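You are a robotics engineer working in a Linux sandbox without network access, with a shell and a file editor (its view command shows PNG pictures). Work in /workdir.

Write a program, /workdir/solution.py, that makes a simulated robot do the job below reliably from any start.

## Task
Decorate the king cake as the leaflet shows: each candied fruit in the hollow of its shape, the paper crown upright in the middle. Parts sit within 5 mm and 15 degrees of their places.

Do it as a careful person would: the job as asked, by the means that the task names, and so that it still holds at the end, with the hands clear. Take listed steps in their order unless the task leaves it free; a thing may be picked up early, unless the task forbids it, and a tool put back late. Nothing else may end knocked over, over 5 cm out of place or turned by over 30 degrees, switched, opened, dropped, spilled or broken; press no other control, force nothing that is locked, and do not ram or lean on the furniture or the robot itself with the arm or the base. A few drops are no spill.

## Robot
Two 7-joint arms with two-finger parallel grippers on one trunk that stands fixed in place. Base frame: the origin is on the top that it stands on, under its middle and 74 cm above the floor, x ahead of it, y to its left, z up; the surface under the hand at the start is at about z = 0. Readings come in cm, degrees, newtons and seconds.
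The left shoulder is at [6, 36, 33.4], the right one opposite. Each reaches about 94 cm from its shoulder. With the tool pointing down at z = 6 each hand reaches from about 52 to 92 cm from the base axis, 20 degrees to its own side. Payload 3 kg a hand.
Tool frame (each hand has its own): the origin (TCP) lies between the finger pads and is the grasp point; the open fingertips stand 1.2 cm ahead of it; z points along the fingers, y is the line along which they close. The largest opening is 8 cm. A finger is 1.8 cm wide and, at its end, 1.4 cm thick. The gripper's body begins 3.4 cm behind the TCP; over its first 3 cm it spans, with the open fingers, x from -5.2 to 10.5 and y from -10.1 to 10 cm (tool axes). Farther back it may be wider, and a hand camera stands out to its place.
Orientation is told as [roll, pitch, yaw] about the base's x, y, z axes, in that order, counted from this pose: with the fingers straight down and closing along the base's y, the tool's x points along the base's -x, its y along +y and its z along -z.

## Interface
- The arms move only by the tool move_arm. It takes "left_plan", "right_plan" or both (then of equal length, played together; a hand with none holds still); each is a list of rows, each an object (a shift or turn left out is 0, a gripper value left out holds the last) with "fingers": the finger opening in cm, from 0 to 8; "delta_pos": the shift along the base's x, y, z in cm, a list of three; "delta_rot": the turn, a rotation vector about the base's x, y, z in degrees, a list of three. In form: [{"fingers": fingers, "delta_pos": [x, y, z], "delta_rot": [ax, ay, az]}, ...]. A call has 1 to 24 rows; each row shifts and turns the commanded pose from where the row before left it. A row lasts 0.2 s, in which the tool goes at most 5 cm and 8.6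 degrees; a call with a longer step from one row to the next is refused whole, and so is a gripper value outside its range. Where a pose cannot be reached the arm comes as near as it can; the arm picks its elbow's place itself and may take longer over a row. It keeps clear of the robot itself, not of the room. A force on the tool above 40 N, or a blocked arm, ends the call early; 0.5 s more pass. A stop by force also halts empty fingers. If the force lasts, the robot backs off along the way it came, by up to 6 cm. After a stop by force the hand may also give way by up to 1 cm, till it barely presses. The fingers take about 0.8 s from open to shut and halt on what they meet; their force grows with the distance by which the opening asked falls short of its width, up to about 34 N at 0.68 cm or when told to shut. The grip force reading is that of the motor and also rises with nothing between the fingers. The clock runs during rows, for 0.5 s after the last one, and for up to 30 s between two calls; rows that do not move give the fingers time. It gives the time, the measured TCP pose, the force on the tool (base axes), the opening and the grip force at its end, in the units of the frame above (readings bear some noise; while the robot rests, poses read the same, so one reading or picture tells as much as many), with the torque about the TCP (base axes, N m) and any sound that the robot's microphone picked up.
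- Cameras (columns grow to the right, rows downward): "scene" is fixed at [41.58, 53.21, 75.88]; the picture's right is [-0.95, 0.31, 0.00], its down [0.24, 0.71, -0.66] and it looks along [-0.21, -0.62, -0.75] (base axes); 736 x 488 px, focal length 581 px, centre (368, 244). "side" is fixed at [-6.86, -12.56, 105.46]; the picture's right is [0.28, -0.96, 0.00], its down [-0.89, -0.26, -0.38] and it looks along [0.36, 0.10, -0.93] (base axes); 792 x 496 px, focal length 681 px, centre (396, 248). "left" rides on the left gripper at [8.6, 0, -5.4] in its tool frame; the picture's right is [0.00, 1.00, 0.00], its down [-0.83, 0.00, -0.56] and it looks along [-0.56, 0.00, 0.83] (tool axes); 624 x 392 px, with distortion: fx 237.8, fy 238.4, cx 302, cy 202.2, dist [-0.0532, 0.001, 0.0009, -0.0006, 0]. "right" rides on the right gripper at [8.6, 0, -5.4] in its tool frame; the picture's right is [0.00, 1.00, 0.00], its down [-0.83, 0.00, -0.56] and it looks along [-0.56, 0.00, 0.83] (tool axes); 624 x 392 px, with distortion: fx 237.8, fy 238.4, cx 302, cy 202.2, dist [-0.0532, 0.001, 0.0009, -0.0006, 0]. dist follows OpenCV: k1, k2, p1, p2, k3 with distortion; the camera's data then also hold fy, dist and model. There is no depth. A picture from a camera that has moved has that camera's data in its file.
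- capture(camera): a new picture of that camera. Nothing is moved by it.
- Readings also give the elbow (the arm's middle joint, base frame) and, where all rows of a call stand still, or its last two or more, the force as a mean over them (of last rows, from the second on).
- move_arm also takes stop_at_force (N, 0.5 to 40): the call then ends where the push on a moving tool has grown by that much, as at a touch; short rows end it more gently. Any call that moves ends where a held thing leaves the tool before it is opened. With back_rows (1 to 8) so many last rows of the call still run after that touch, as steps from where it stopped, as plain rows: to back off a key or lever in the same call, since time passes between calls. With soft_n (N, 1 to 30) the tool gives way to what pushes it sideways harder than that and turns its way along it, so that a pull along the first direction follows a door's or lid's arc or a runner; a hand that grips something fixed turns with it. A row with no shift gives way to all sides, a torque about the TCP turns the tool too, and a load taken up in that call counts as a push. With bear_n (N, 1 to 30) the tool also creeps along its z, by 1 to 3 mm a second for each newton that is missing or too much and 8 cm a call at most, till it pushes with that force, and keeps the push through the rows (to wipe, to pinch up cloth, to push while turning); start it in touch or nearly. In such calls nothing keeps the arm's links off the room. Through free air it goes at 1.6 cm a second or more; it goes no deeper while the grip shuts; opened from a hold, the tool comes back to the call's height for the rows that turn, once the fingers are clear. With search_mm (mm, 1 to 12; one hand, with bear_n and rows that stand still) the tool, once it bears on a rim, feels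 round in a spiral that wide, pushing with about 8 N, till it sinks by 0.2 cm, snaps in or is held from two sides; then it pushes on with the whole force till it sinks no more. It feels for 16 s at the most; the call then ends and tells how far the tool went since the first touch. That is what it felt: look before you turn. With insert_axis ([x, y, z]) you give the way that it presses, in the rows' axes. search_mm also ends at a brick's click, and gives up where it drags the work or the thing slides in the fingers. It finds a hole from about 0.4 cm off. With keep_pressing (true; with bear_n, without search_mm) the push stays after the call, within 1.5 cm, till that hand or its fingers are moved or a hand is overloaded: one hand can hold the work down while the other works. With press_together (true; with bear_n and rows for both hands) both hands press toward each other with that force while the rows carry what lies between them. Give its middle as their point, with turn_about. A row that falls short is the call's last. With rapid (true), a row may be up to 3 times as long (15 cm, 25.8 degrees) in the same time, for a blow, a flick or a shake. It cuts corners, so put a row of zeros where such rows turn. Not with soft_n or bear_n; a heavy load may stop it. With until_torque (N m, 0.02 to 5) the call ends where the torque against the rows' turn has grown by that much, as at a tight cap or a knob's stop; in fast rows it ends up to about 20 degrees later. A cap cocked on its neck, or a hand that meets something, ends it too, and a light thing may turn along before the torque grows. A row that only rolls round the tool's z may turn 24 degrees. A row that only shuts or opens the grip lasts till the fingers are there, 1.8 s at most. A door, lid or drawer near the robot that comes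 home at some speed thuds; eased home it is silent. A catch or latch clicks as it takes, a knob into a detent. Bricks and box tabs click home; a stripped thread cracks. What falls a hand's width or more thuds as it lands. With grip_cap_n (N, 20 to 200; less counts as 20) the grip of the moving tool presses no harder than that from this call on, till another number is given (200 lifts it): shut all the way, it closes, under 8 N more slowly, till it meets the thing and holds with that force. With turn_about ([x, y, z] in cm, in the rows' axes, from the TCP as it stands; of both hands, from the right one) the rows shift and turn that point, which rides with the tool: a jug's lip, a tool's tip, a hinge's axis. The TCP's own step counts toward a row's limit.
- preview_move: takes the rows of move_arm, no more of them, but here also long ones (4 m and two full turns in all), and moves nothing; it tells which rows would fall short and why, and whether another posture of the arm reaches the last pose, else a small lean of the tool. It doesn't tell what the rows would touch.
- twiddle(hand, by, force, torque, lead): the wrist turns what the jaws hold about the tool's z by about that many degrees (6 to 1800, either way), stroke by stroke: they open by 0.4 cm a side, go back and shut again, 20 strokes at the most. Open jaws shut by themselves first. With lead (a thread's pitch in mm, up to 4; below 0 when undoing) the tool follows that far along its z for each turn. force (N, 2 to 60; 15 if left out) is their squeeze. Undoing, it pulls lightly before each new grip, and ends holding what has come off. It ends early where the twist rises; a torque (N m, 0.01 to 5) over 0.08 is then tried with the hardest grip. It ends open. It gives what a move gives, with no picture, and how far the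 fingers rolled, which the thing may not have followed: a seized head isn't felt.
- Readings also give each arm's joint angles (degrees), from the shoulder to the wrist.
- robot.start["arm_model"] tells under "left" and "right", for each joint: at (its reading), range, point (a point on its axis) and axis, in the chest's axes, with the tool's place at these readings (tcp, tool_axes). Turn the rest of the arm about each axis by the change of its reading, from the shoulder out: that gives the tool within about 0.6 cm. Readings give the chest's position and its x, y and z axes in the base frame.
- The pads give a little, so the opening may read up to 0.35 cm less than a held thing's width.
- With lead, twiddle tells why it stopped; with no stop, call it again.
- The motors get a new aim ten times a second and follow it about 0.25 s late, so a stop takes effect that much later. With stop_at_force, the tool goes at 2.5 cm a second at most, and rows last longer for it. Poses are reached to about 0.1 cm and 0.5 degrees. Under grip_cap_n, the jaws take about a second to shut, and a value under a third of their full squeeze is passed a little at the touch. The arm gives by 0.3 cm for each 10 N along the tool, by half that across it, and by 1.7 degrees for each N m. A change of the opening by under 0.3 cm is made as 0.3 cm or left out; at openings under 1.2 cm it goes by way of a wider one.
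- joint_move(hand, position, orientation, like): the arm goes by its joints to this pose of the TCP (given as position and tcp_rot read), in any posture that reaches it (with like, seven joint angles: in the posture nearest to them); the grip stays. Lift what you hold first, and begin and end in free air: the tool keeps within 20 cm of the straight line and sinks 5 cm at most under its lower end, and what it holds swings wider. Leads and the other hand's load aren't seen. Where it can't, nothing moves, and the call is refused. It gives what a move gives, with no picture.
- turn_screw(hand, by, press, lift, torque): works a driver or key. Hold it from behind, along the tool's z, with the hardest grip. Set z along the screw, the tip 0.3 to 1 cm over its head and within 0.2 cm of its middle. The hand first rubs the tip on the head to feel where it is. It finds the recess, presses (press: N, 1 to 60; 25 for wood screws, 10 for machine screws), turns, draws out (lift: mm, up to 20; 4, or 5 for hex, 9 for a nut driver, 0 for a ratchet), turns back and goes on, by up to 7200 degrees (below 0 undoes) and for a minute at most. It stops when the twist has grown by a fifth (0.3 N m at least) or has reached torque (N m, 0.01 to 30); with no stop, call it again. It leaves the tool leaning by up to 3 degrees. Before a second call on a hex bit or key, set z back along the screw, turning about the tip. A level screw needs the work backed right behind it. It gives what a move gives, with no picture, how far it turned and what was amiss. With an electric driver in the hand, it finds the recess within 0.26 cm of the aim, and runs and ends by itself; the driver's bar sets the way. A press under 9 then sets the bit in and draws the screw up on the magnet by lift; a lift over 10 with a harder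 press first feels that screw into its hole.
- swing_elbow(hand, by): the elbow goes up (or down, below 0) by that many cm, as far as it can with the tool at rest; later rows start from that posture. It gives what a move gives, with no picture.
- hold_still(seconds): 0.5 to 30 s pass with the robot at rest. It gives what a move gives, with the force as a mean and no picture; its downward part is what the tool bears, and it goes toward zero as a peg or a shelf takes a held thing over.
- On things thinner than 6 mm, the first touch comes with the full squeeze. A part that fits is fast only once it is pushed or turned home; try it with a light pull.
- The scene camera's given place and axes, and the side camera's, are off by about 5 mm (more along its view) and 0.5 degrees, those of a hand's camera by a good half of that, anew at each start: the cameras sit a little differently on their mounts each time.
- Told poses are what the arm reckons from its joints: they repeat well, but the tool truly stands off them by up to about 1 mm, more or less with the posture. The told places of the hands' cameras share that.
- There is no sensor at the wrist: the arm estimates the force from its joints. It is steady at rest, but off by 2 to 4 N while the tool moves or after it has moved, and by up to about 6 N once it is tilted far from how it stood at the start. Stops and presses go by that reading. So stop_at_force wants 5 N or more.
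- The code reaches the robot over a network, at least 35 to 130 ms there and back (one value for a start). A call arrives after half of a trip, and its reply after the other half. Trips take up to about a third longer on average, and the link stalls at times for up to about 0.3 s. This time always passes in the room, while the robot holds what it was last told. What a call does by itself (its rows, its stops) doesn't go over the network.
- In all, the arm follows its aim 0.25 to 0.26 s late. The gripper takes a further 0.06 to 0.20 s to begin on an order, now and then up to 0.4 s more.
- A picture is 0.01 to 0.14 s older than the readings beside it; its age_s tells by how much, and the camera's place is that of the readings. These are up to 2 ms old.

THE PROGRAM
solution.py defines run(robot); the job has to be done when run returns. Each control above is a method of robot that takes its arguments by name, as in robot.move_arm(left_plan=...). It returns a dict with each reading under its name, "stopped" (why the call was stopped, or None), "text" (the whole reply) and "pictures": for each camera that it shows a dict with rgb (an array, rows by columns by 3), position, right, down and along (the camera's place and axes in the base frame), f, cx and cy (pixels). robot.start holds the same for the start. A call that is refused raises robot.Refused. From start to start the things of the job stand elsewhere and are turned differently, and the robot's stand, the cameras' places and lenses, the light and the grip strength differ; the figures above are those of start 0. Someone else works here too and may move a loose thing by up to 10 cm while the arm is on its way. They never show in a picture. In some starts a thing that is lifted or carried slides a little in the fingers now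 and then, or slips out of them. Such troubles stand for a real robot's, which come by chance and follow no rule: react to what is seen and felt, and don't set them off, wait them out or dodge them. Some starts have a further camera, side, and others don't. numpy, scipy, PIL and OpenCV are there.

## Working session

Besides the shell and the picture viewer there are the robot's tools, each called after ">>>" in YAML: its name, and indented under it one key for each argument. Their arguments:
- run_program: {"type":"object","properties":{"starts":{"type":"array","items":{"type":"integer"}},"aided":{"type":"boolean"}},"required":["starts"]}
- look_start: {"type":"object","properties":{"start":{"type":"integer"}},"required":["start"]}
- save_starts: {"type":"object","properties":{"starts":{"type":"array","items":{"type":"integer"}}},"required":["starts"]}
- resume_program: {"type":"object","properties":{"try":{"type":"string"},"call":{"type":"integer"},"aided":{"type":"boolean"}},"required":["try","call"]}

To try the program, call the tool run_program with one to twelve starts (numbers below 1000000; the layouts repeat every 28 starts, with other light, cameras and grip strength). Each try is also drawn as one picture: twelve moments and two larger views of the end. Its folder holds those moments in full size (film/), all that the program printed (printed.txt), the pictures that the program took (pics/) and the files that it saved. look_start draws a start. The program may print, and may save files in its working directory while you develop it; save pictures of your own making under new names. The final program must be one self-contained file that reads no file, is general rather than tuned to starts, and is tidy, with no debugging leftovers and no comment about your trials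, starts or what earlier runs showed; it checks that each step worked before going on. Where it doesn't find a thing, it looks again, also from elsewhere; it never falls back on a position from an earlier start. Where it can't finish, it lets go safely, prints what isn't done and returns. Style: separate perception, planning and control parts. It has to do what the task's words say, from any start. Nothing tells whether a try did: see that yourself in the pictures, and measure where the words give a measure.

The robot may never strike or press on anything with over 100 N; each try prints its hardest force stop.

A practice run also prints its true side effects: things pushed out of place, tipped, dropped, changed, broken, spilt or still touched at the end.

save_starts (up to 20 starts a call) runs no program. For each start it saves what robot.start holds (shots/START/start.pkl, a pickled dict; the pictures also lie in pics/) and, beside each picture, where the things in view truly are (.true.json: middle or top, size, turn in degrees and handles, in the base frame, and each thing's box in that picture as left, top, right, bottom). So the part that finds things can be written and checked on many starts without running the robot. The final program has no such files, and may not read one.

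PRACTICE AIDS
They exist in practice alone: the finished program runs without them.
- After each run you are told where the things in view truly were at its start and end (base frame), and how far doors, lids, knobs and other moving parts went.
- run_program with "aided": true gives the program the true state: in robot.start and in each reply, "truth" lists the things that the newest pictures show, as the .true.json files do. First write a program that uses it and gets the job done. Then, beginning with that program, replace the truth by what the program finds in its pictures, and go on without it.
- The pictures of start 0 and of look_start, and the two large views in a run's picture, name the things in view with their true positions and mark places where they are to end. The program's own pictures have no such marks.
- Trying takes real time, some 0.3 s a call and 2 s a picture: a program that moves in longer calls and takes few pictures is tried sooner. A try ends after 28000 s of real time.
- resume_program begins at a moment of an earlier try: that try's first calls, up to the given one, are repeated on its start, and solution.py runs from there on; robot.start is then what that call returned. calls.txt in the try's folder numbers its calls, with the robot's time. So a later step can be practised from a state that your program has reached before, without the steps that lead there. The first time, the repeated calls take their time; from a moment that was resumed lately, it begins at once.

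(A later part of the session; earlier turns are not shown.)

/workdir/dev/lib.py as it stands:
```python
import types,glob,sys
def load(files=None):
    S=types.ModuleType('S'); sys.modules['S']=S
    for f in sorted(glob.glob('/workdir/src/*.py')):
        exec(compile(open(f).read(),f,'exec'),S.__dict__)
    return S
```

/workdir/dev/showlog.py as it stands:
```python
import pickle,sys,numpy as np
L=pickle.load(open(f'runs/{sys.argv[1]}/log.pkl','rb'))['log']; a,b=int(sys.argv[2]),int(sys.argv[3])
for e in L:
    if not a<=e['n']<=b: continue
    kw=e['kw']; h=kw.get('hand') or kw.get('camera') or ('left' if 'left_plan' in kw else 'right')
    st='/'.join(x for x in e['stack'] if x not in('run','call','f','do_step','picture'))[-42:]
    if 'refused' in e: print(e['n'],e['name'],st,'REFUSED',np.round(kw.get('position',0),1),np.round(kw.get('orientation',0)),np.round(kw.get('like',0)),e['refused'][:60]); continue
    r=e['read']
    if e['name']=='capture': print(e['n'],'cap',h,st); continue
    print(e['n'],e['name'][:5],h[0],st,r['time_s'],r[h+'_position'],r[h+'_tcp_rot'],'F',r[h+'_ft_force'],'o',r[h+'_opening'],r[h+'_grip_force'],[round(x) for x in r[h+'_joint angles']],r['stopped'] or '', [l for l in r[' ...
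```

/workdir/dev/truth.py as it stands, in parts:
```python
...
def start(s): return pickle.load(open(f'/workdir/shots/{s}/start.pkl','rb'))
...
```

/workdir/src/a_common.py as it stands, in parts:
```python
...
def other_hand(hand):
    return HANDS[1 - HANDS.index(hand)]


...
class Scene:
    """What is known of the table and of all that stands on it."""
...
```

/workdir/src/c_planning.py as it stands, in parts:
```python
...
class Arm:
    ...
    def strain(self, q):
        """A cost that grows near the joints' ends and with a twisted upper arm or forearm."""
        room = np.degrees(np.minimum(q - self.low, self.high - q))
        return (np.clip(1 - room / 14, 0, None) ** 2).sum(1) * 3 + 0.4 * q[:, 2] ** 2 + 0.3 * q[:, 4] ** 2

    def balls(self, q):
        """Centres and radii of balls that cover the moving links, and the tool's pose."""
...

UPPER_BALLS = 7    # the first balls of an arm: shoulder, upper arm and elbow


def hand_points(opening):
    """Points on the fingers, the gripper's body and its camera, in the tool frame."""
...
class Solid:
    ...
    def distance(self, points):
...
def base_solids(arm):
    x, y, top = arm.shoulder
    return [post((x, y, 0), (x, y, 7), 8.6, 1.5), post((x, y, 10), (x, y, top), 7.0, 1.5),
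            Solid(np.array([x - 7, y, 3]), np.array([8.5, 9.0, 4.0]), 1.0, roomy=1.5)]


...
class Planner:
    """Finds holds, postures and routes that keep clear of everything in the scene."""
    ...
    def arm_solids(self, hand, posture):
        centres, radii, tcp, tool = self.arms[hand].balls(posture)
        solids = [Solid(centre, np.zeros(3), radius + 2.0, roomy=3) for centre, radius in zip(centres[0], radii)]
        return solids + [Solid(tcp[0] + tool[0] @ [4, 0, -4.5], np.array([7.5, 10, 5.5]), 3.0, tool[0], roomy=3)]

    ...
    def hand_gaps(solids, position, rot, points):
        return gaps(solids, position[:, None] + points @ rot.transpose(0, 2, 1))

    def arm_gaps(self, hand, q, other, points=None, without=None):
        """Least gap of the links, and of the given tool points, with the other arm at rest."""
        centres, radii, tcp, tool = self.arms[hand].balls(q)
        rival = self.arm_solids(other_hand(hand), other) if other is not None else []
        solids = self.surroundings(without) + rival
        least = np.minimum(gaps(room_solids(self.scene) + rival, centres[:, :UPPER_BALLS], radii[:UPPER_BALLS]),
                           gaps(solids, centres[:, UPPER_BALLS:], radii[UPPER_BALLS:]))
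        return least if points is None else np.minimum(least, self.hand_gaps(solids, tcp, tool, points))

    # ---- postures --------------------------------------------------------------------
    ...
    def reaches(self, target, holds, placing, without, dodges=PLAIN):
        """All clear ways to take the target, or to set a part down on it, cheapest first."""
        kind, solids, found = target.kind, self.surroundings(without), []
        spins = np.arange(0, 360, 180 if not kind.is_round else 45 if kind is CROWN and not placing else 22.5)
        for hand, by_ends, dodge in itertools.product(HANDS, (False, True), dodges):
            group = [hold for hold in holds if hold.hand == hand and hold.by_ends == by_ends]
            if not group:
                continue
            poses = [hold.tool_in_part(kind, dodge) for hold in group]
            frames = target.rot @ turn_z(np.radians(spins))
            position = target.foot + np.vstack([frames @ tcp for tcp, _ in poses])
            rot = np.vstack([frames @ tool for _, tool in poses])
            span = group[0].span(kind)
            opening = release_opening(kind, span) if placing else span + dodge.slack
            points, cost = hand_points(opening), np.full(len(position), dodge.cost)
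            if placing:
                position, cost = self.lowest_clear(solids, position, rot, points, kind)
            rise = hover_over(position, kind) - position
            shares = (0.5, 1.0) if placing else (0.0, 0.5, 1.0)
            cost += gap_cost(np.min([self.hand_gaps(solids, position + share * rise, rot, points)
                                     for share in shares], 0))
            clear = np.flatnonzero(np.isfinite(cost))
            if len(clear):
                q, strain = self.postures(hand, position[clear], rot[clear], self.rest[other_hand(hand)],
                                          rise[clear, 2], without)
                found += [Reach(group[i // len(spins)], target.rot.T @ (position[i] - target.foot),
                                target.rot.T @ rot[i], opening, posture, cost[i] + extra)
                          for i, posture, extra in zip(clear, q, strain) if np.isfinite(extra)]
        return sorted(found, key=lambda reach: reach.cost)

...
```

>>> resume_program:
  try: "009_start0"
  call: 67
  aided: true

```text
start 0: the program ran to its end; ended at 547 s after 341 calls; force stops 0; side effects: none; picture: runs/011_start0/film.png
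truly, at the start (base frame, cm): candied orange middle [25.5, 19.3, 1.2], turned 29.0 degrees; candied cherry middle [29.9, -40.5, 1.4], turned -3.0 degrees; candied pumpkin strip middle [32.5, 14.2, 1.1], turned 21.0 degrees; candied fig middle [40.0, -31.9, 1.8], turned -13.0 degrees; candied orange middle [35.6, -39.4, 1.2], turned 33.0 degrees; candied cherry middle [36.5, 21.8, 1.4], turned 31.0 degrees; candied pumpkin strip middle [28.4, -33.9, 1.1], turned 35.0 degrees; candied fig middle [26.4, 13.0, 1.8], turned -3.0 degrees; candied orange middle [37.9, 15.2, 1.2], turned -4.0 degrees; candied cherry middle [31.1, 20.4, 1.4], turned 11.0 degrees; candied pumpkin strip middle [41.3, -38.3, 1.1], turned -11.0 degrees; candied fig middle [34.3, -32.8, 1.8], turned 28.0 degrees; paper crown middle [19.9, -57.4, 2.0], turned 5.0 degrees; leaflet middle [61.4, -4.1, 13.3], turned -94.0 degrees; king cake middle [33.7, -8.0, 2.8], turned -90.0 degrees; fruit dish middle [34.7, -36.1, 0.6], turned -78.0 degrees
truly, at the end (base frame, cm): candied orange middle [37.8, -0.8, 5.6], turned 60.0 degrees; candied cherry middle [29.9, -40.5, 1.4], turned -3.0 degrees; candied pumpkin strip middle [32.5, 14.2, 1.1], turned 21.0 degrees; candied fig middle [40.0, -31.9, 1.8], turned -13.0 degrees; candied orange middle [38.0, -15.3, 5.6], turned 120.0 degrees; candied cherry middle [36.5, 21.8, 1.4], turned 31.0 degrees; candied pumpkin strip middle [28.4, -33.9, 1.1], turned 35.0 degrees; candied fig middle [26.4, 13.0, 1.8], turned -3.0 degrees; candied orange middle [37.6, 15.1, 1.2], turned -4.0 degrees; candied cherry middle [31.1, 20.4, 1.4], turned 11.0 degrees; candied pumpkin strip middle [41.3, -38.3, 1.1], turned -11.0 degrees; candied fig middle [34.3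, -32.8, 1.8], turned 28.0 degrees; paper crown middle [19.9, -57.4, 2.0], turned 5.0 degrees; fruit dish middle [31.7, 17.3, 0.6], turned -78.0 degrees; king cake middle [33.7, -8.0, 2.8], turned -90.0 degrees; leaflet middle [61.4, -4.1, 13.3], turned -94.0 degrees
5 1.94/3.9(1.1) 1.94/2.9(1.0) 1.94/3.1(1.0) 1.94/2.8(1.1) 1.94/3.3(1.2) 1.94/3.5(1.0) 1.94/4.0(1.0) 1.94/3.2(1.0) 1.94/3.2(1.0) 1.94/3.9(1.0)
A1.8 1.94/5.3(1.0) 1.90/5.2(1.6) 1.94/4.3(1.2) 1.90/7.4(1.0) 1.94/4.4(1.0) 1.90/7.2(1.0) 1.94/4.5(1.0) 1.90/7.1(1.0) 1.94/4.6(1.2) 1.86/12.5(1.0)
A1.7 1.86/7.6(1.0) 1.90/6.9(1.2) 1.90/6.7(1.1) 1.90/6.9(1.0) 1.90/6.3(1.6) 1.90/6.3(1.1) 1.90/6.6(1.2) 1.90/6.8(1.0) 1.90/6.9(1.0) 1.90/6.9(1.0)
A1.6 1.82/12.8(1.4) 1.82/12.3(1.0) 1.82/12.0(1.2) 1.82/11.9(1.0) 1.82/11.5(1.2) 1.82/11.7(1.0) 1.82/12.6(1.4) 1.82/12.4(1.0) 1.82/11.5(1.2) 1.82/12.4(1.1)
B1.93 1.98/2.4(1.2) 1.98/3.0(1.4) 1.71/29.7(1.6) 1.98/1.3(1.2) 1.86/6.1(1.4) 1.86/6.4(1.4) 1.86/5.7(1.2) 1.86/6.4(1.4) 1.86/6.2(1.5) 1.86/6.0(1.4)
B61.93 1.86/5.6(2.2) 1.86/6.2(2.4) 1.86/6.1(2.0) 1.86/6.5(2.2) 1.86/6.1(2.0) 1.86/6.7(2.2) 1.86/5.8(1.8) 1.86/5.4(2.2) 1.86/6.0(2.2) 1.86/6.4(2.3)
C1.93 1.86/5.9(1.4) 1.86/6.3(1.2) 1.86/5.7(1.3) 1.94/2.7(1.2) 1.86/6.4(1.4) 1.86/5.7(1.2) 1.86/6.2(1.2) 1.86/6.5(1.4) 1.86/6.5(1.6) 1.86/5.8(1.2)
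G1.93 2.09/0.0(3.4) 2.09/0.0(3.5) 2.09/0.1(3.5) 2.09/0.0(3.4) 2.09/0.0(3.4) 2.09/0.0(3.5) 2.09/0.1(3.4) 2.09/0.1(3.8) 2.09/0.1(3.5) 2.09/0.1(3.4)
E1.93 1.86/6.3(1.0) 1.86/6.0(1.2) 1.86/6.0(1.2) 1.86/5.8(1.3) 1.86/6.6(1.2) 1.86/6.1(1.2) 1.94/2.1(1.0) 1.86/6.1(1.0) 1.86/6.1(1.2) 1.86/5.9(1.0)
B1.83 1.67/31.7(1.3)S 1.67/26.1(1.3)S 1.86/3.5(1.2) 1.86/3.8(1.2) 1.86/4.0(1.2) 1.86/3.8(1.2) 1.86/3.5(1.3) 1.86/3.9(1.2) 1.86/2.8(1.2) 1.86/3.5(1.3)
B61.83 1.86/3.4(2.0) 1.86/3.8(2.0) 1.86/3.4(2.0) 1.86/3.0(2.1) 1.86/3.4(2.0) 1.86/3.6(2.0) 1.86/3.6(2.1) 1.67/25.3(1.2)S 1.86/3.2(2.0) 1.86/3.3(2.0)
C1.83 1.86/3.5(1.2) 1.86/3.8(1.4) 1.86/3.5(1.2) 1.86/3.3(1.2) 1.86/3.1(1.4) 1.86/4.5(1.2) 1.86/3.5(1.2) 1.86/3.8(1.6) 1.86/3.4(1.3) 1.86/3.3(1.2)
G1.83 1.98/0.0(3.4) 1.98/0.0(3.4) 1.98/0.0(3.5) 1.98/0.1(3.4) 1.98/0.0(3.4) 1.98/0.1(3.5) 1.98/0.1(3.5) 1.98/0.1(3.4) 1.98/0.0(3.4) 1.98/0.0(3.5)
E1.83 1.86/3.4(1.3) 1.86/3.4(1.0) 1.86/3.2(1.0) 1.86/3.3(1.0) 1.86/3.4(1.0) 1.86/3.3(1.0) 1.86/3.5(1.2) 1.86/3.6(1.1) 1.86/3.3(1.0) 1.86/3.5(1.4)
D1.93 2.09/0.0(1.3) 1.94/1.8(1.8) 1.90/2.5(1.8) 1.90/2.8(1.8) 1.94/0.7(1.1) 2.13/0.0(1.2) 1.90/2.2(1.7) 2.17/0.0(1.0) 2.09/0.1(1.2) 2.09/0.2(1.2)
D1.83 1.86/3.2(1.8) 1.67/26.3(1.5)S 1.90/3.1(1.8) 1.86/3.7(1.2) 2.09/0.1(1.2) 1.86/3.5(1.8) 1.86/3.3(1.5) 2.09/0.0(1.2) 1.90/3.0(1.2) 1.90/3.3(1.9)
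D1.6 1.82/9.1(1.4) 1.82/9.7(1.4) 1.79/8.7(1.4) 1.79/10.5(1.4) 1.82/9.5(1.5) 1.79/10.9(1.6) 1.82/9.5(1.4) 1.79/10.2(1.4) 1.79/10.5(1.6) 1.82/9.6(1.4)
```

```bash
cd /workdir && cat runs/011_start0/printed.txt
```

```text
A1.85 1.94/3.9(1.1) 1.94/2.9(1.0) 1.94/3.1(1.0) 1.94/2.8(1.1) 1.94/3.3(1.2) 1.94/3.5(1.0) 1.94/4.0(1.0) 1.94/3.2(1.0) 1.94/3.2(1.0) 1.94/3.9(1.0)
A1.8 1.94/5.3(1.0) 1.90/5.2(1.6) 1.94/4.3(1.2) 1.90/7.4(1.0) 1.94/4.4(1.0) 1.90/7.2(1.0) 1.94/4.5(1.0) 1.90/7.1(1.0) 1.94/4.6(1.2) 1.86/12.5(1.0)
A1.7 1.86/7.6(1.0) 1.90/6.9(1.2) 1.90/6.7(1.1) 1.90/6.9(1.0) 1.90/6.3(1.6) 1.90/6.3(1.1) 1.90/6.6(1.2) 1.90/6.8(1.0) 1.90/6.9(1.0) 1.90/6.9(1.0)
A1.6 1.82/12.8(1.4) 1.82/12.3(1.0) 1.82/12.0(1.2) 1.82/11.9(1.0) 1.82/11.5(1.2) 1.82/11.7(1.0) 1.82/12.6(1.4) 1.82/12.4(1.0) 1.82/11.5(1.2) 1.82/12.4(1.1)
B1.93 1.98/2.4(1.2) 1.98/3.0(1.4) 1.71/29.7(1.6) 1.98/1.3(1.2) 1.86/6.1(1.4) 1.86/6.4(1.4) 1.86/5.7(1.2) 1.86/6.4(1.4) 1.86/6.2(1.5) 1.86/6.0(1.4)
B61.93 1.86/5.6(2.2) 1.86/6.2(2.4) 1.86/6.1(2.0) 1.86/6.5(2.2) 1.86/6.1(2.0) 1.86/6.7(2.2) 1.86/5.8(1.8) 1.86/5.4(2.2) 1.86/6.0(2.2) 1.86/6.4(2.3)
C1.93 1.86/5.9(1.4) 1.86/6.3(1.2) 1.86/5.7(1.3) 1.94/2.7(1.2) 1.86/6.4(1.4) 1.86/5.7(1.2) 1.86/6.2(1.2) 1.86/6.5(1.4) 1.86/6.5(1.6) 1.86/5.8(1.2)
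G1.93 2.09/0.0(3.4) 2.09/0.0(3.5) 2.09/0.1(3.5) 2.09/0.0(3.4) 2.09/0.0(3.4) 2.09/0.0(3.5) 2.09/0.1(3.4) 2.09/0.1(3.8) 2.09/0.1(3.5) 2.09/0.1(3.4)
E1.93 1.86/6.3(1.0) 1.86/6.0(1.2) 1.86/6.0(1.2) 1.86/5.8(1.3) 1.86/6.6(1.2) 1.86/6.1(1.2) 1.94/2.1(1.0) 1.86/6.1(1.0) 1.86/6.1(1.2) 1.86/5.9(1.0)
B1.83 1.67/31.7(1.3)S 1.67/26.1(1.3)S 1.86/3.5(1.2) 1.86/3.8(1.2) 1.86/4.0(1.2) 1.86/3.8(1.2) 1.86/3.5(1.3) 1.86/3.9(1.2) 1.86/2.8(1.2) 1.86/3.5(1.3)
B61.83 1.86/3.4(2.0) 1.86/3.8(2.0) 1.86/3.4(2.0) 1.86/3.0(2.1) 1.86/3.4(2.0) 1.86/3.6(2.0) 1.86/3.6(2.1) 1.67/25.3(1.2)S 1.86/3.2(2.0) 1.86/3.3(2.0)
C1.83 1.86/3.5(1.2) 1.86/3.8(1.4) 1.86/3.5(1.2) 1.86/3.3(1.2) 1.86/3.1(1.4) 1.86/4.5(1.2) 1.86/3.5(1.2) 1.86/3.8(1.6) 1.86/3.4(1.3) 1.86/3.3(1.2)
G1.83 1.98/0.0(3.4) 1.98/0.0(3.4) 1.98/0.0(3.5) 1.98/0.1(3.4) 1.98/0.0(3.4) 1.98/0.1(3.5) 1.98/0.1(3.5) 1.98/0.1(3.4) 1.98/0.0(3.4) 1.98/0.0(3.5)
E1.83 1.86/3.4(1.3) 1.86/3.4(1.0) 1.86/3.2(1.0) 1.86/3.3(1.0) 1.86/3.4(1.0) 1.86/3.3(1.0) 1.86/3.5(1.2) 1.86/3.6(1.1) 1.86/3.3(1.0) 1.86/3.5(1.4)
D1.93 2.09/0.0(1.3) 1.94/1.8(1.8) 1.90/2.5(1.8) 1.90/2.8(1.8) 1.94/0.7(1.1) 2.13/0.0(1.2) 1.90/2.2(1.7) 2.17/0.0(1.0) 2.09/0.1(1.2) 2.09/0.2(1.2)
D1.83 1.86/3.2(1.8) 1.67/26.3(1.5)S 1.90/3.1(1.8) 1.86/3.7(1.2) 2.09/0.1(1.2) 1.86/3.5(1.8) 1.86/3.3(1.5) 2.09/0.0(1.2) 1.90/3.0(1.2) 1.90/3.3(1.9)
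D1.6 1.82/9.1(1.4) 1.82/9.7(1.4) 1.79/8.7(1.4) 1.79/10.5(1.4) 1.82/9.5(1.5) 1.79/10.9(1.6) 1.82/9.5(1.4) 1.79/10.2(1.4) 1.79/10.5(1.6) 1.82/9.6(1.4)
```

```bash
cd /workdir && cat > solution.py <<'E'
import collections, pickle
def run(robot):
    h='left'; t=[0]; LOG={}
    def call(rows,**kw):
        r=robot.move_arm(left_plan=rows,**kw); dt=r['time_s']-t[0]; t[0]=r['time_s']
        return (r[h+'_opening'],r[h+'_grip_force'],round(dt,1),bool(r['stopped']))
    def test(name,rows,w0=3.3,n=80,**kw):
        o=[]
        for k in range(n):
            a=call([{'fingers':w0}]); o.append((call(rows,**kw),a))
        LOG[name]=o
        print(name,sorted(collections.Counter(round(x[0][1]) for x in o).items()),[x for x in o if x[0][1]>15 or x[0][2]>3 or x[0][3]])
    for w in (1.85,1.78,1.72): test('A%s'%w,[{'fingers':w}])
    test('A2.4-1.8',[{'fingers':1.8}],w0=2.4)
    test('E1.83',[{'fingers':1.83}],soft_n=20)
    test('C1.83',[{'fingers':2.35},{'fingers':1.83}])
    call([{'fingers':3.3}]); pickle.dump(LOG,open('log.pkl','wb'))
E
```

```text
(no output)
```

>>> resume_program:
  try: "009_start0"
  call: 67

```text
start 0: the program ran to its end; ended at 1124 s after 961 calls; force stops 0; side effects: none; picture: runs/012_start0/film.png
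truly, at the start (base frame, cm): candied orange middle [25.5, 19.3, 1.2], turned 29.0 degrees; candied cherry middle [29.9, -40.5, 1.4], turned -3.0 degrees; candied pumpkin strip middle [32.5, 14.2, 1.1], turned 21.0 degrees; candied fig middle [40.0, -31.9, 1.8], turned -13.0 degrees; candied orange middle [35.6, -39.4, 1.2], turned 33.0 degrees; candied cherry middle [36.5, 21.8, 1.4], turned 31.0 degrees; candied pumpkin strip middle [28.4, -33.9, 1.1], turned 35.0 degrees; candied fig middle [26.4, 13.0, 1.8], turned -3.0 degrees; candied orange middle [37.9, 15.2, 1.2], turned -4.0 degrees; candied cherry middle [31.1, 20.4, 1.4], turned 11.0 degrees; candied pumpkin strip middle [41.3, -38.3, 1.1], turned -11.0 degrees; candied fig middle [34.3, -32.8, 1.8], turned 28.0 degrees; paper crown middle [19.9, -57.4, 2.0], turned 5.0 degrees; leaflet middle [61.4, -4.1, 13.3], turned -94.0 degrees; king cake middle [33.7, -8.0, 2.8], turned -90.0 degrees; fruit dish middle [34.7, -36.1, 0.6], turned -78.0 degrees
truly, at the end (base frame, cm): candied orange middle [37.8, -0.8, 5.6], turned 60.0 degrees; candied cherry middle [29.9, -40.5, 1.4], turned -3.0 degrees; candied pumpkin strip middle [32.5, 14.2, 1.1], turned 21.0 degrees; candied fig middle [40.0, -31.9, 1.8], turned -13.0 degrees; candied orange middle [38.0, -15.3, 5.6], turned 120.0 degrees; candied cherry middle [36.5, 21.8, 1.4], turned 31.0 degrees; candied pumpkin strip middle [28.4, -33.9, 1.1], turned 35.0 degrees; candied fig middle [26.4, 13.0, 1.8], turned -3.0 degrees; candied orange middle [37.1, 15.2, 1.2], turned -7.0 degrees; candied cherry middle [31.1, 20.4, 1.4], turned 11.0 degrees; candied pumpkin strip middle [41.3, -38.3, 1.1], turned -11.0 degrees; candied fig middle [34.3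, -32.8, 1.8], turned 28.0 degrees; paper crown middle [19.9, -57.4, 2.0], turned 5.0 degrees; fruit dish middle [31.7, 17.3, 0.6], turned -78.0 degrees; king cake middle [33.7, -8.0, 2.8], turned -90.0 degrees; leaflet middle [61.4, -4.1, 13.3], turned -94.0 degrees
A1.85 [(3, 48), (4, 32)] []
A1.78 [(4, 11), (5, 28), (6, 3), (7, 28), (8, 10)] []
A1.72 [(6, 24), (7, 55), (8, 1)] []
A2.4-1.8 [(2, 1), (3, 37), (4, 39), (5, 1), (6, 1), (12, 1)] []
E1.83 [(3, 45), (4, 35)] []
C1.83 [(3, 49), (4, 27), (26, 3), (27, 1)] [((1.67, 25.5, 1.4, True), (3.27, 0.0, 1.0, False)), ((1.71, 25.9, 1.5, True), (3.27, 0.0, 1.0, False)), ((1.71, 26.8, 1.5, True), (3.27, 0.1, 1.0, False)), ((1.71, 25.9, 1.5, True), (3.27, 0.0, 1.0, False))]
```

```bash
cd /workdir && python3 dev/showlog.py 009_start0 330 361 | cut -c1-200 | uniq -f3 | head -14; cat > dev/dbg1.py <<'E'
import sys,pickle; sys.path.insert(0,'dev')
import lib,truth,numpy as np
S=lib.load(); np.set_printoptions(precision=1,suppress=True,linewidth=200)
def selfgap(P,h,q,o):
    c,r,tcp,tool=P.arms[h].balls(q); c2,r2,t2,R2=P.arms[S.other_hand(h)].balls(o)
    pts=tcp[0]+S.hand_points(4)@tool[0].T; p2=t2[0]+S.hand_points(4)@R2[0].T
    A=np.vstack([c[0],pts]); ra=np.r_[r,np.zeros(len(pts))]; B=np.vstack([c2[0],p2]); rb=np.r_[r2,np.zeros(len(p2))]
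    D=np.linalg.norm(A[:,None]-B,axis=2)-ra[:,None]-rb
    own=min((so.distance(A[9:])-ra[9:]).min() for so in S.base_solids(P.arms[h])); oth=min((so.distance(A[7:])-ra[7:]).min() for so in S.base_solids(P.arms[S.other_hand(h)]))
    up=(np.linalg.norm(A[11:,None]-A[:4],axis=2)-ra[11:,None]-ra[:4]).min()
    return 'other arm %.1f own base %.1f other base %.1f own upper %.1f'%(D.min(),own,oth,up)
D=pickle.load(open(f'runs/{sys.argv[1]}/log.pkl','rb')); st=truth.start(int(sys.argv[1].split('start')[1])%28)
P=S.Planner(st,S.Scene()); last=None; seen=set()
for e in D['log']:
    if e['name']=='joint_move':
        h=e['kw']['hand']; q=np.radians(e['kw']['like']); o=np.radians(last[S.other_hand(h)+'_joint angles']); k=tuple(np.round(q,1))
        if k not in seen: print(e['n'],'REFUSED' if 'refused' in e else 'ok     ',h[0],np.degrees(q).round(),selfgap(P,h,q,o))
        seen.add(k)
    if 'read' in e: last=e['read']
E
python3 dev/dbg1.py 009_start0; python3 -c "
import pickle; s=pickle.load(open('shots/0/start.pkl','rb')); print(s['arm_model']['right']['range'])"
```

```text
330 move_ r set_down/set_fingers 400.2 [40.99, -12.1, 6.96] [0.1, 0.2, -142.4] F [-1.5, -0.3, 0.1] o 2.81 0.0 [35, 13, -1, 151, 0, 16, -184]  
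331 move_ r set_down/move 401.7 [40.95, -12.1, 11.59] [0.1, 0.2, -142.4] F [-1.7, -0.7, -1.1] o 2.81 0.1 [35, 4, 0, 152, 0, 23, -183]  
332 cap right set_down/look
333 joint r pick_up/park/travel/joint_move 410.2 [37.18, -54.02, 36.0] [0.2, 0.3, -119.7] F [-1.8, -1.3, 1.0] o 2.81 0.1 [-31, -35, 1, 148, 1, 67, 89]  
334 move_ l pick_up/set_fingers 411.2 [47.35, 51.04, 36.0] [0.0, 0.1, 110.1] F [1.8, 2.4, -3.2] o 3.5 0.1 [-20, -20, 0, 136, 0, 64, 90]  
335 joint l pick_up/travel/joint_move 416.3 [35.95, 9.44, 12.84] [-30.9, 27.8, -143.1] F [3.4, 0.6, -1.4] o 3.5 0.0 [41, 14, 11, 134, -29, 69, -64]  
336 joint_move pick_up/travel/joint_move REFUSED [ 29.9 -40.5  10.6] [  0.  20. 132.] [  79.   54.   -7.   75.   -6.   33. -148.] it found no way there; nothing moved
346 joint l pick_up/park/travel/joint_move 430.1 [47.33, 51.09, 36.02] [0.0, 0.1, 110.0] F [1.6, 0.0, -2.6] o 3.5 0.1 [-20, -20, 0, 136, 0, 64, 90]  
347 move_ r pick_up/set_fingers 431.5 [37.2, -54.01, 35.99] [0.2, 0.2, -120.2] F [-2.0, -1.3, 0.7] o 6.88 0.1 [-32, -35, 1, 148, 1, 67, 89]  
348 joint r pick_up/travel/joint_move 433.6 [44.81, -43.74, 27.45] [-4.5, -39.9, -45.6] F [-1.5, -1.9, 3.6] o 6.88 0.0 [-41, -38, 39, 169, -24, 16, 65]  
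349 joint_move pick_up/travel/joint_move REFUSED [ 19.9 -57.3  12.8] [-0. 30. 95.] [ -98.  -23.   45.  171. -146.   -1.    0.] it found no way there; nothing moved
361 joint r park/travel/joint_move 452.8 [37.18, -53.99, 35.96] [-0.2, 0.1, -119.9] F [-2.3, 0.9, 0.8] o 6.88 0.0 [-30, -35, 0, 148, 0, 67, 90]  
5 ok      l [-20. -20.   0. 136.   0.  64.  90.] other arm 43.8 own base 24.0 other base 69.8 own upper 26.5
6 ok      r [-31. -50.   0. 145.   0.  85.  29.] other arm 40.7 own base 16.7 other base 61.6 own upper 17.6
7 ok      r [-30. -35.  -0. 148.  -0.  67.  90.] other arm 43.3 own base 19.6 other base 66.0 own upper 20.9
8 ok      l [ 59.  19.  -0. 102.  -1.  82.  -2.] other arm 15.5 own base 33.9 other base 20.8 own upper 32.2
10 ok      l [  59.   -5.   -1.  154.    5.    7. -187.] other arm 18.6 own base 17.1 other base 24.0 own upper 18.6
12 ok      l [ 41.  13.   7. 128.  29.  49.  57.] other arm 22.0 own base 25.1 other base 27.2 own upper 25.8
14 ok      l [ 27. -14.   0. 147.  -1.  71.  -2.] other arm 40.7 own base 18.2 other base 46.9 own upper 19.5
17 ok      r [ 49.  -1.  -0. 130.  -5.  74.  -9.] other arm 25.8 own base 25.5 other base 31.5 own upper 27.6
19 ok      r [  72.  -20.  -30.  160.  -15.   31. -185.] other arm 29.1 own base 14.7 other base 34.9 own upper 14.9
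21 ok      r [ 37.  -2.  -4. 147.  28.  50.  43.] other arm 34.2 own base 21.5 other base 39.8 own upper 25.0
23 ok      r [ -3. -20.   0. 152.  -1.  71.  -2.] other arm 46.0 own base 15.0 other base 60.5 own upper 16.3
26 ok      r [ 71.  26.  -0. 119.   0.  35.  42.] other arm 5.8 own base 29.1 other base 8.1 own upper 30.1
35 ok      r [ 48.  12.  -0. 142.   0.  25. -12.] other arm 24.7 own base 21.8 other base 30.5 own upper 24.5
44 ok      r [-14.  -5.  12. 163. -17.  39. -21.] other arm 46.2 own base 13.1 other base 57.3 own upper 11.1
53 ok      r [ 29.   2.   7. 155. -42.  31. -46.] other arm 33.8 own base 13.4 other base 39.8 own upper 12.7
63 ok      l [ 33.   1.   0. 160.  -0.  19.  29.] other arm 38.8 own base 15.5 other base 41.9 own upper 16.8
72 ok      l [ 66.  13.   0. 141.  -0.  26.  66.] other arm 15.6 own base 22.1 other base 17.1 own upper 24.8
81 REFUSED l [ 65.  52.  13.  74. -23.  60. -59.] other arm 4.0 own base 40.0 other base 6.1 own upper 35.0
106 ok      l [  71.   46.   -4.   86.   -4.   39. -148.] other arm 9.5 own base 37.4 other base 11.0 own upper 33.7
116 ok      l [ 23.   0.   0. 125.   0.  55. -29.] other arm 42.4 own base 27.4 other base 53.0 own upper 29.3
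119 ok      r [  7.  -4.  -0. 167.  -0.  17.  -3.] other arm 46.2 own base 12.9 other base 53.4 own upper 13.2
130 ok      r [ 67.  19.  -0. 131.   0.  30.  93.] other arm 11.3 own base 25.4 other base 12.0 own upper 27.8
139 ok      r [ 43.  12.  -0. 142.   0.  25. 103.] other arm 28.0 own base 21.7 other base 33.2 own upper 24.5
292 ok      r [ 62.  35.  -0. 103.   0.  42.  99.] other arm 9.4 own base 33.4 other base 14.4 own upper 32.0
307 ok      r [ 53.  10.  -0. 146.   0.  24.  98.] other arm 22.7 own base 20.5 other base 25.6 own upper 23.5
316 ok      r [  66.   30.   -0.  112.    0.   38. -192.] other arm 7.0 own base 31.1 other base 12.0 own upper 31.0
325 ok      r [  34.    6.   -0.  152.    0.   22. -183.] other arm 33.8 own base 18.3 other base 39.9 own upper 20.7
335 ok      l [ 44.  14.   7. 134. -28.  68. -64.] other arm 23.8 own base 25.4 other base 29.7 own upper 29.4
336 REFUSED l [  79.   54.   -7.   75.   -6.   33. -148.] other arm 3.8 own base 39.2 other base 6.2 own upper 34.3
348 ok      r [-41. -39.  39. 169. -23.  16.  65.] other arm 35.5 own base 9.3 other base 52.7 own upper 4.4
349 REFUSED r [ -98.  -23.   45.  171. -146.   -1.    0.] other arm 44.9 own base 3.6 other base 67.4 own upper -1.4
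[[-164.0, 164.0], [-99.0, 99.0], [-164.0, 164.0], [6.0, 174.0], [-164.0, 164.0], [-33.0, 179.0], [-209.0, 119.0]]
```

```bash
cd /workdir && python3 - <<'E'
s=open('src/c_planning.py').read()
s=s.replace("radius + 2.0, roomy=3) for","radius + 5.2, roomy=3) for").replace("np.array([7.5, 10, 5.5]), 3.0, tool[0], roomy=3)]","np.array([7.5, 10, 5.5]), 5.2, tool[0], roomy=3)]")
s=s.replace('''        return least if points is None else np.minimum(least, self.hand_gaps(solids, tcp, tool, points))
''','''        least = np.minimum(least, self.fold_gaps(centres, radii, tcp, tool))
        if points is None:
            return np.minimum(least, self.hand_gaps(rival, tcp, tool, HAND_CORNERS))
        return np.minimum(least, self.hand_gaps(solids, tcp, tool, points))

    @staticmethod
    def fold_gaps(centres, radii, tcp, tool):
        """Least gap of the wrist and the hand to the shoulder and upper arm of their own arm."""
        outer = np.hstack([centres[:, -WRIST_BALLS:], tcp[:, None] + HAND_CORNERS @ tool.transpose(0, 2, 1)])
        outer_radii = np.append(radii[-WRIST_BALLS:], np.zeros(len(HAND_CORNERS)))
        apart = np.linalg.norm(outer[:, :, None] - centres[:, None, :SHOULDER_BALLS], axis=3)
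        return ((apart - outer_radii[:, None] - radii[:SHOULDER_BALLS]).min((1, 2)) - 2.5) / 2
''')
s=s.replace('''UPPER_BALLS = 7    # the first balls of an arm: shoulder, upper arm and elbow
''','''SHOULDER_BALLS = 4    # the first balls of an arm: shoulder and upper arm
UPPER_BALLS = 7       # those and the elbow
WRIST_BALLS = 7       # the last balls
HAND_CORNERS = np.array([(0, -10.1, -3.4), (0, 10.1, -3.4), (0, -10.1, -9.5), (0, 10.1, -9.5), (12, 0, -5.8)])
''')
s=s.replace("45 if kind is CROWN and not placing else 22.5","22.5").replace("np.arange(0, 360, 180 if not kind.is_round else 22.5)","np.arange(0, 360, 22.5 if kind.is_round else 180)")
s=s.replace("0.3 * q[:, 4] ** 2","0.5 * q[:, 4] ** 2")
open('src/c_planning.py','w').write(s)
E
export OMP_NUM_THREADS=1; (python3 dev/feas.py 0 2 3 6 9 10 11 > dev/f1.txt 2>&1 & python3 dev/feas.py 13 14 17 18 19 20 21 23 > dev/f2.txt 2>&1; wait); cat dev/f1.txt dev/f2.txt
```

```text
0 r+0:1a2 r+10:4 l+0:1 | l+30:5 r+0:1a2 r+0:1 | r+0:2 r+0:1 l+20:3a2 | r+20:5 r+0:1 r+0:1 | r+42:12 | 13s
2 l+20:4 l+10:3a2 l+0:1 | l+0:2 l+0:2a2/2 r-10:2a2/2 | l-10:2a2 l+30:5 l+0:1 | l+20:4 l+0:1 l-10:2 | l+30:9a2/2 | 14s
3 r+42:13a2/3 r+10:3a2/2 l+10:4a3/2 | l+0:1 r+20:5a2/2 r+0:1 | r+0:1 r+20:6a2 l+0:1a2 | l+0:1 l+30:5 r+30:6a2 | l+10:6a2 | 14s
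6 l+30:7 l-10:2 r+0:3 | r+0:1/2 l-20:4 l+0:2 | l+42:8 r+0:1 r+0:1 | l+10:3a3/2 l+10:2 l-20:4 | r+30:7 | 15s
9 l+20:4/2 NOPARK l+0:2a2 r+0:2 | r+30:8 r+0:1 l-10:2 | l+20:4 r+0:1 r-10:3 | r+0:1 l+0:1 l+20:4/2 | r+20:6a2 | 13s
10 l+20:4 l+0:3 l+0:1 | l+10:2 l+10:2 r+0:1a2 | r-10:2 l+10:2a2 l+0:1 | l+20:4a2/2 l+0:1 r+0:2a2 | x x x r+30:8a2 | 15s
11 l+0:2 l+20:4 r+0:3 | r+30:8 r+0:1 l+10:2 | l+20:4 r+0:2 r+20:3 | r+30:6 r+0:1 l+0:1 | r+20:5a2/2 | 12s
13 l+10:2 l+0:1 r+20:4 | r+30:5 r+0:1 l+0:1 | r+10:3 r+0:1 r+20:3 | r+30:5 l+0:1/2 l+0:1 | r+0:8a2 | 12s
14 r+20:3a2/2 x l+0:3a3 l+0:2 | l+20:3 r+0:1a2 r-10:3 | r-20:4 l+0:1a2 l+0:1 | l-10:3/2 l+0:1 l+10:2 | l+30:7a2 | 14s
17 x r+42:13a2/3 r-10:4 r+0:1 | r-10:2 r+0:1 l+0:3a2 | l+10:2 r+0:1 r+20:3a2 | r-10:3 r+20:4 l-20:3a2 | r+0:4 | 13s
18 l+42:9 l+10:3a2/2 r-10:5a2/2 | r+0:2a2 l+30:7 l+0:1 | r+0:1 r+30:6 r+0:2a2 | l-10:2a2 l-20:3 l+30:6 | r+42:10 | 18s
19 l+30:6 l+0:2 l+10:2 | l+20:3 l+0:1 l-10:3 | l+30:6 l+0:1 r+0:1 | l+10:2a2 l+0:2 l+20:3 | x x x r+42:13a2 | 15s
20 l+0:1 l+20:4 r+10:3 | r+10:3 r+30:7 l-10:2 | l+20:3 r+10:3 r+0:1 | r+0:2 l-20:4/2 l+0:1a2 | r+20:5 | 12s
21 r+30:6a2 r+0:4 r+0:2 | r+30:5 r+10:4 r+0:1 | r+0:1 r+0:1 l+30:5/2 | NOPARK l-10:2 r+0:1 r-20:4 | r+20:5 | 12s
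23 l+42:8 r+20:5 r+0:1 | r+10:4 r+10:2 l+0:3a2 | l+42:9 l-10:2 r+10:2 | r-10:2 r+20:4 x x x r+30:6 | l+0:6a2/2 | 16s
```

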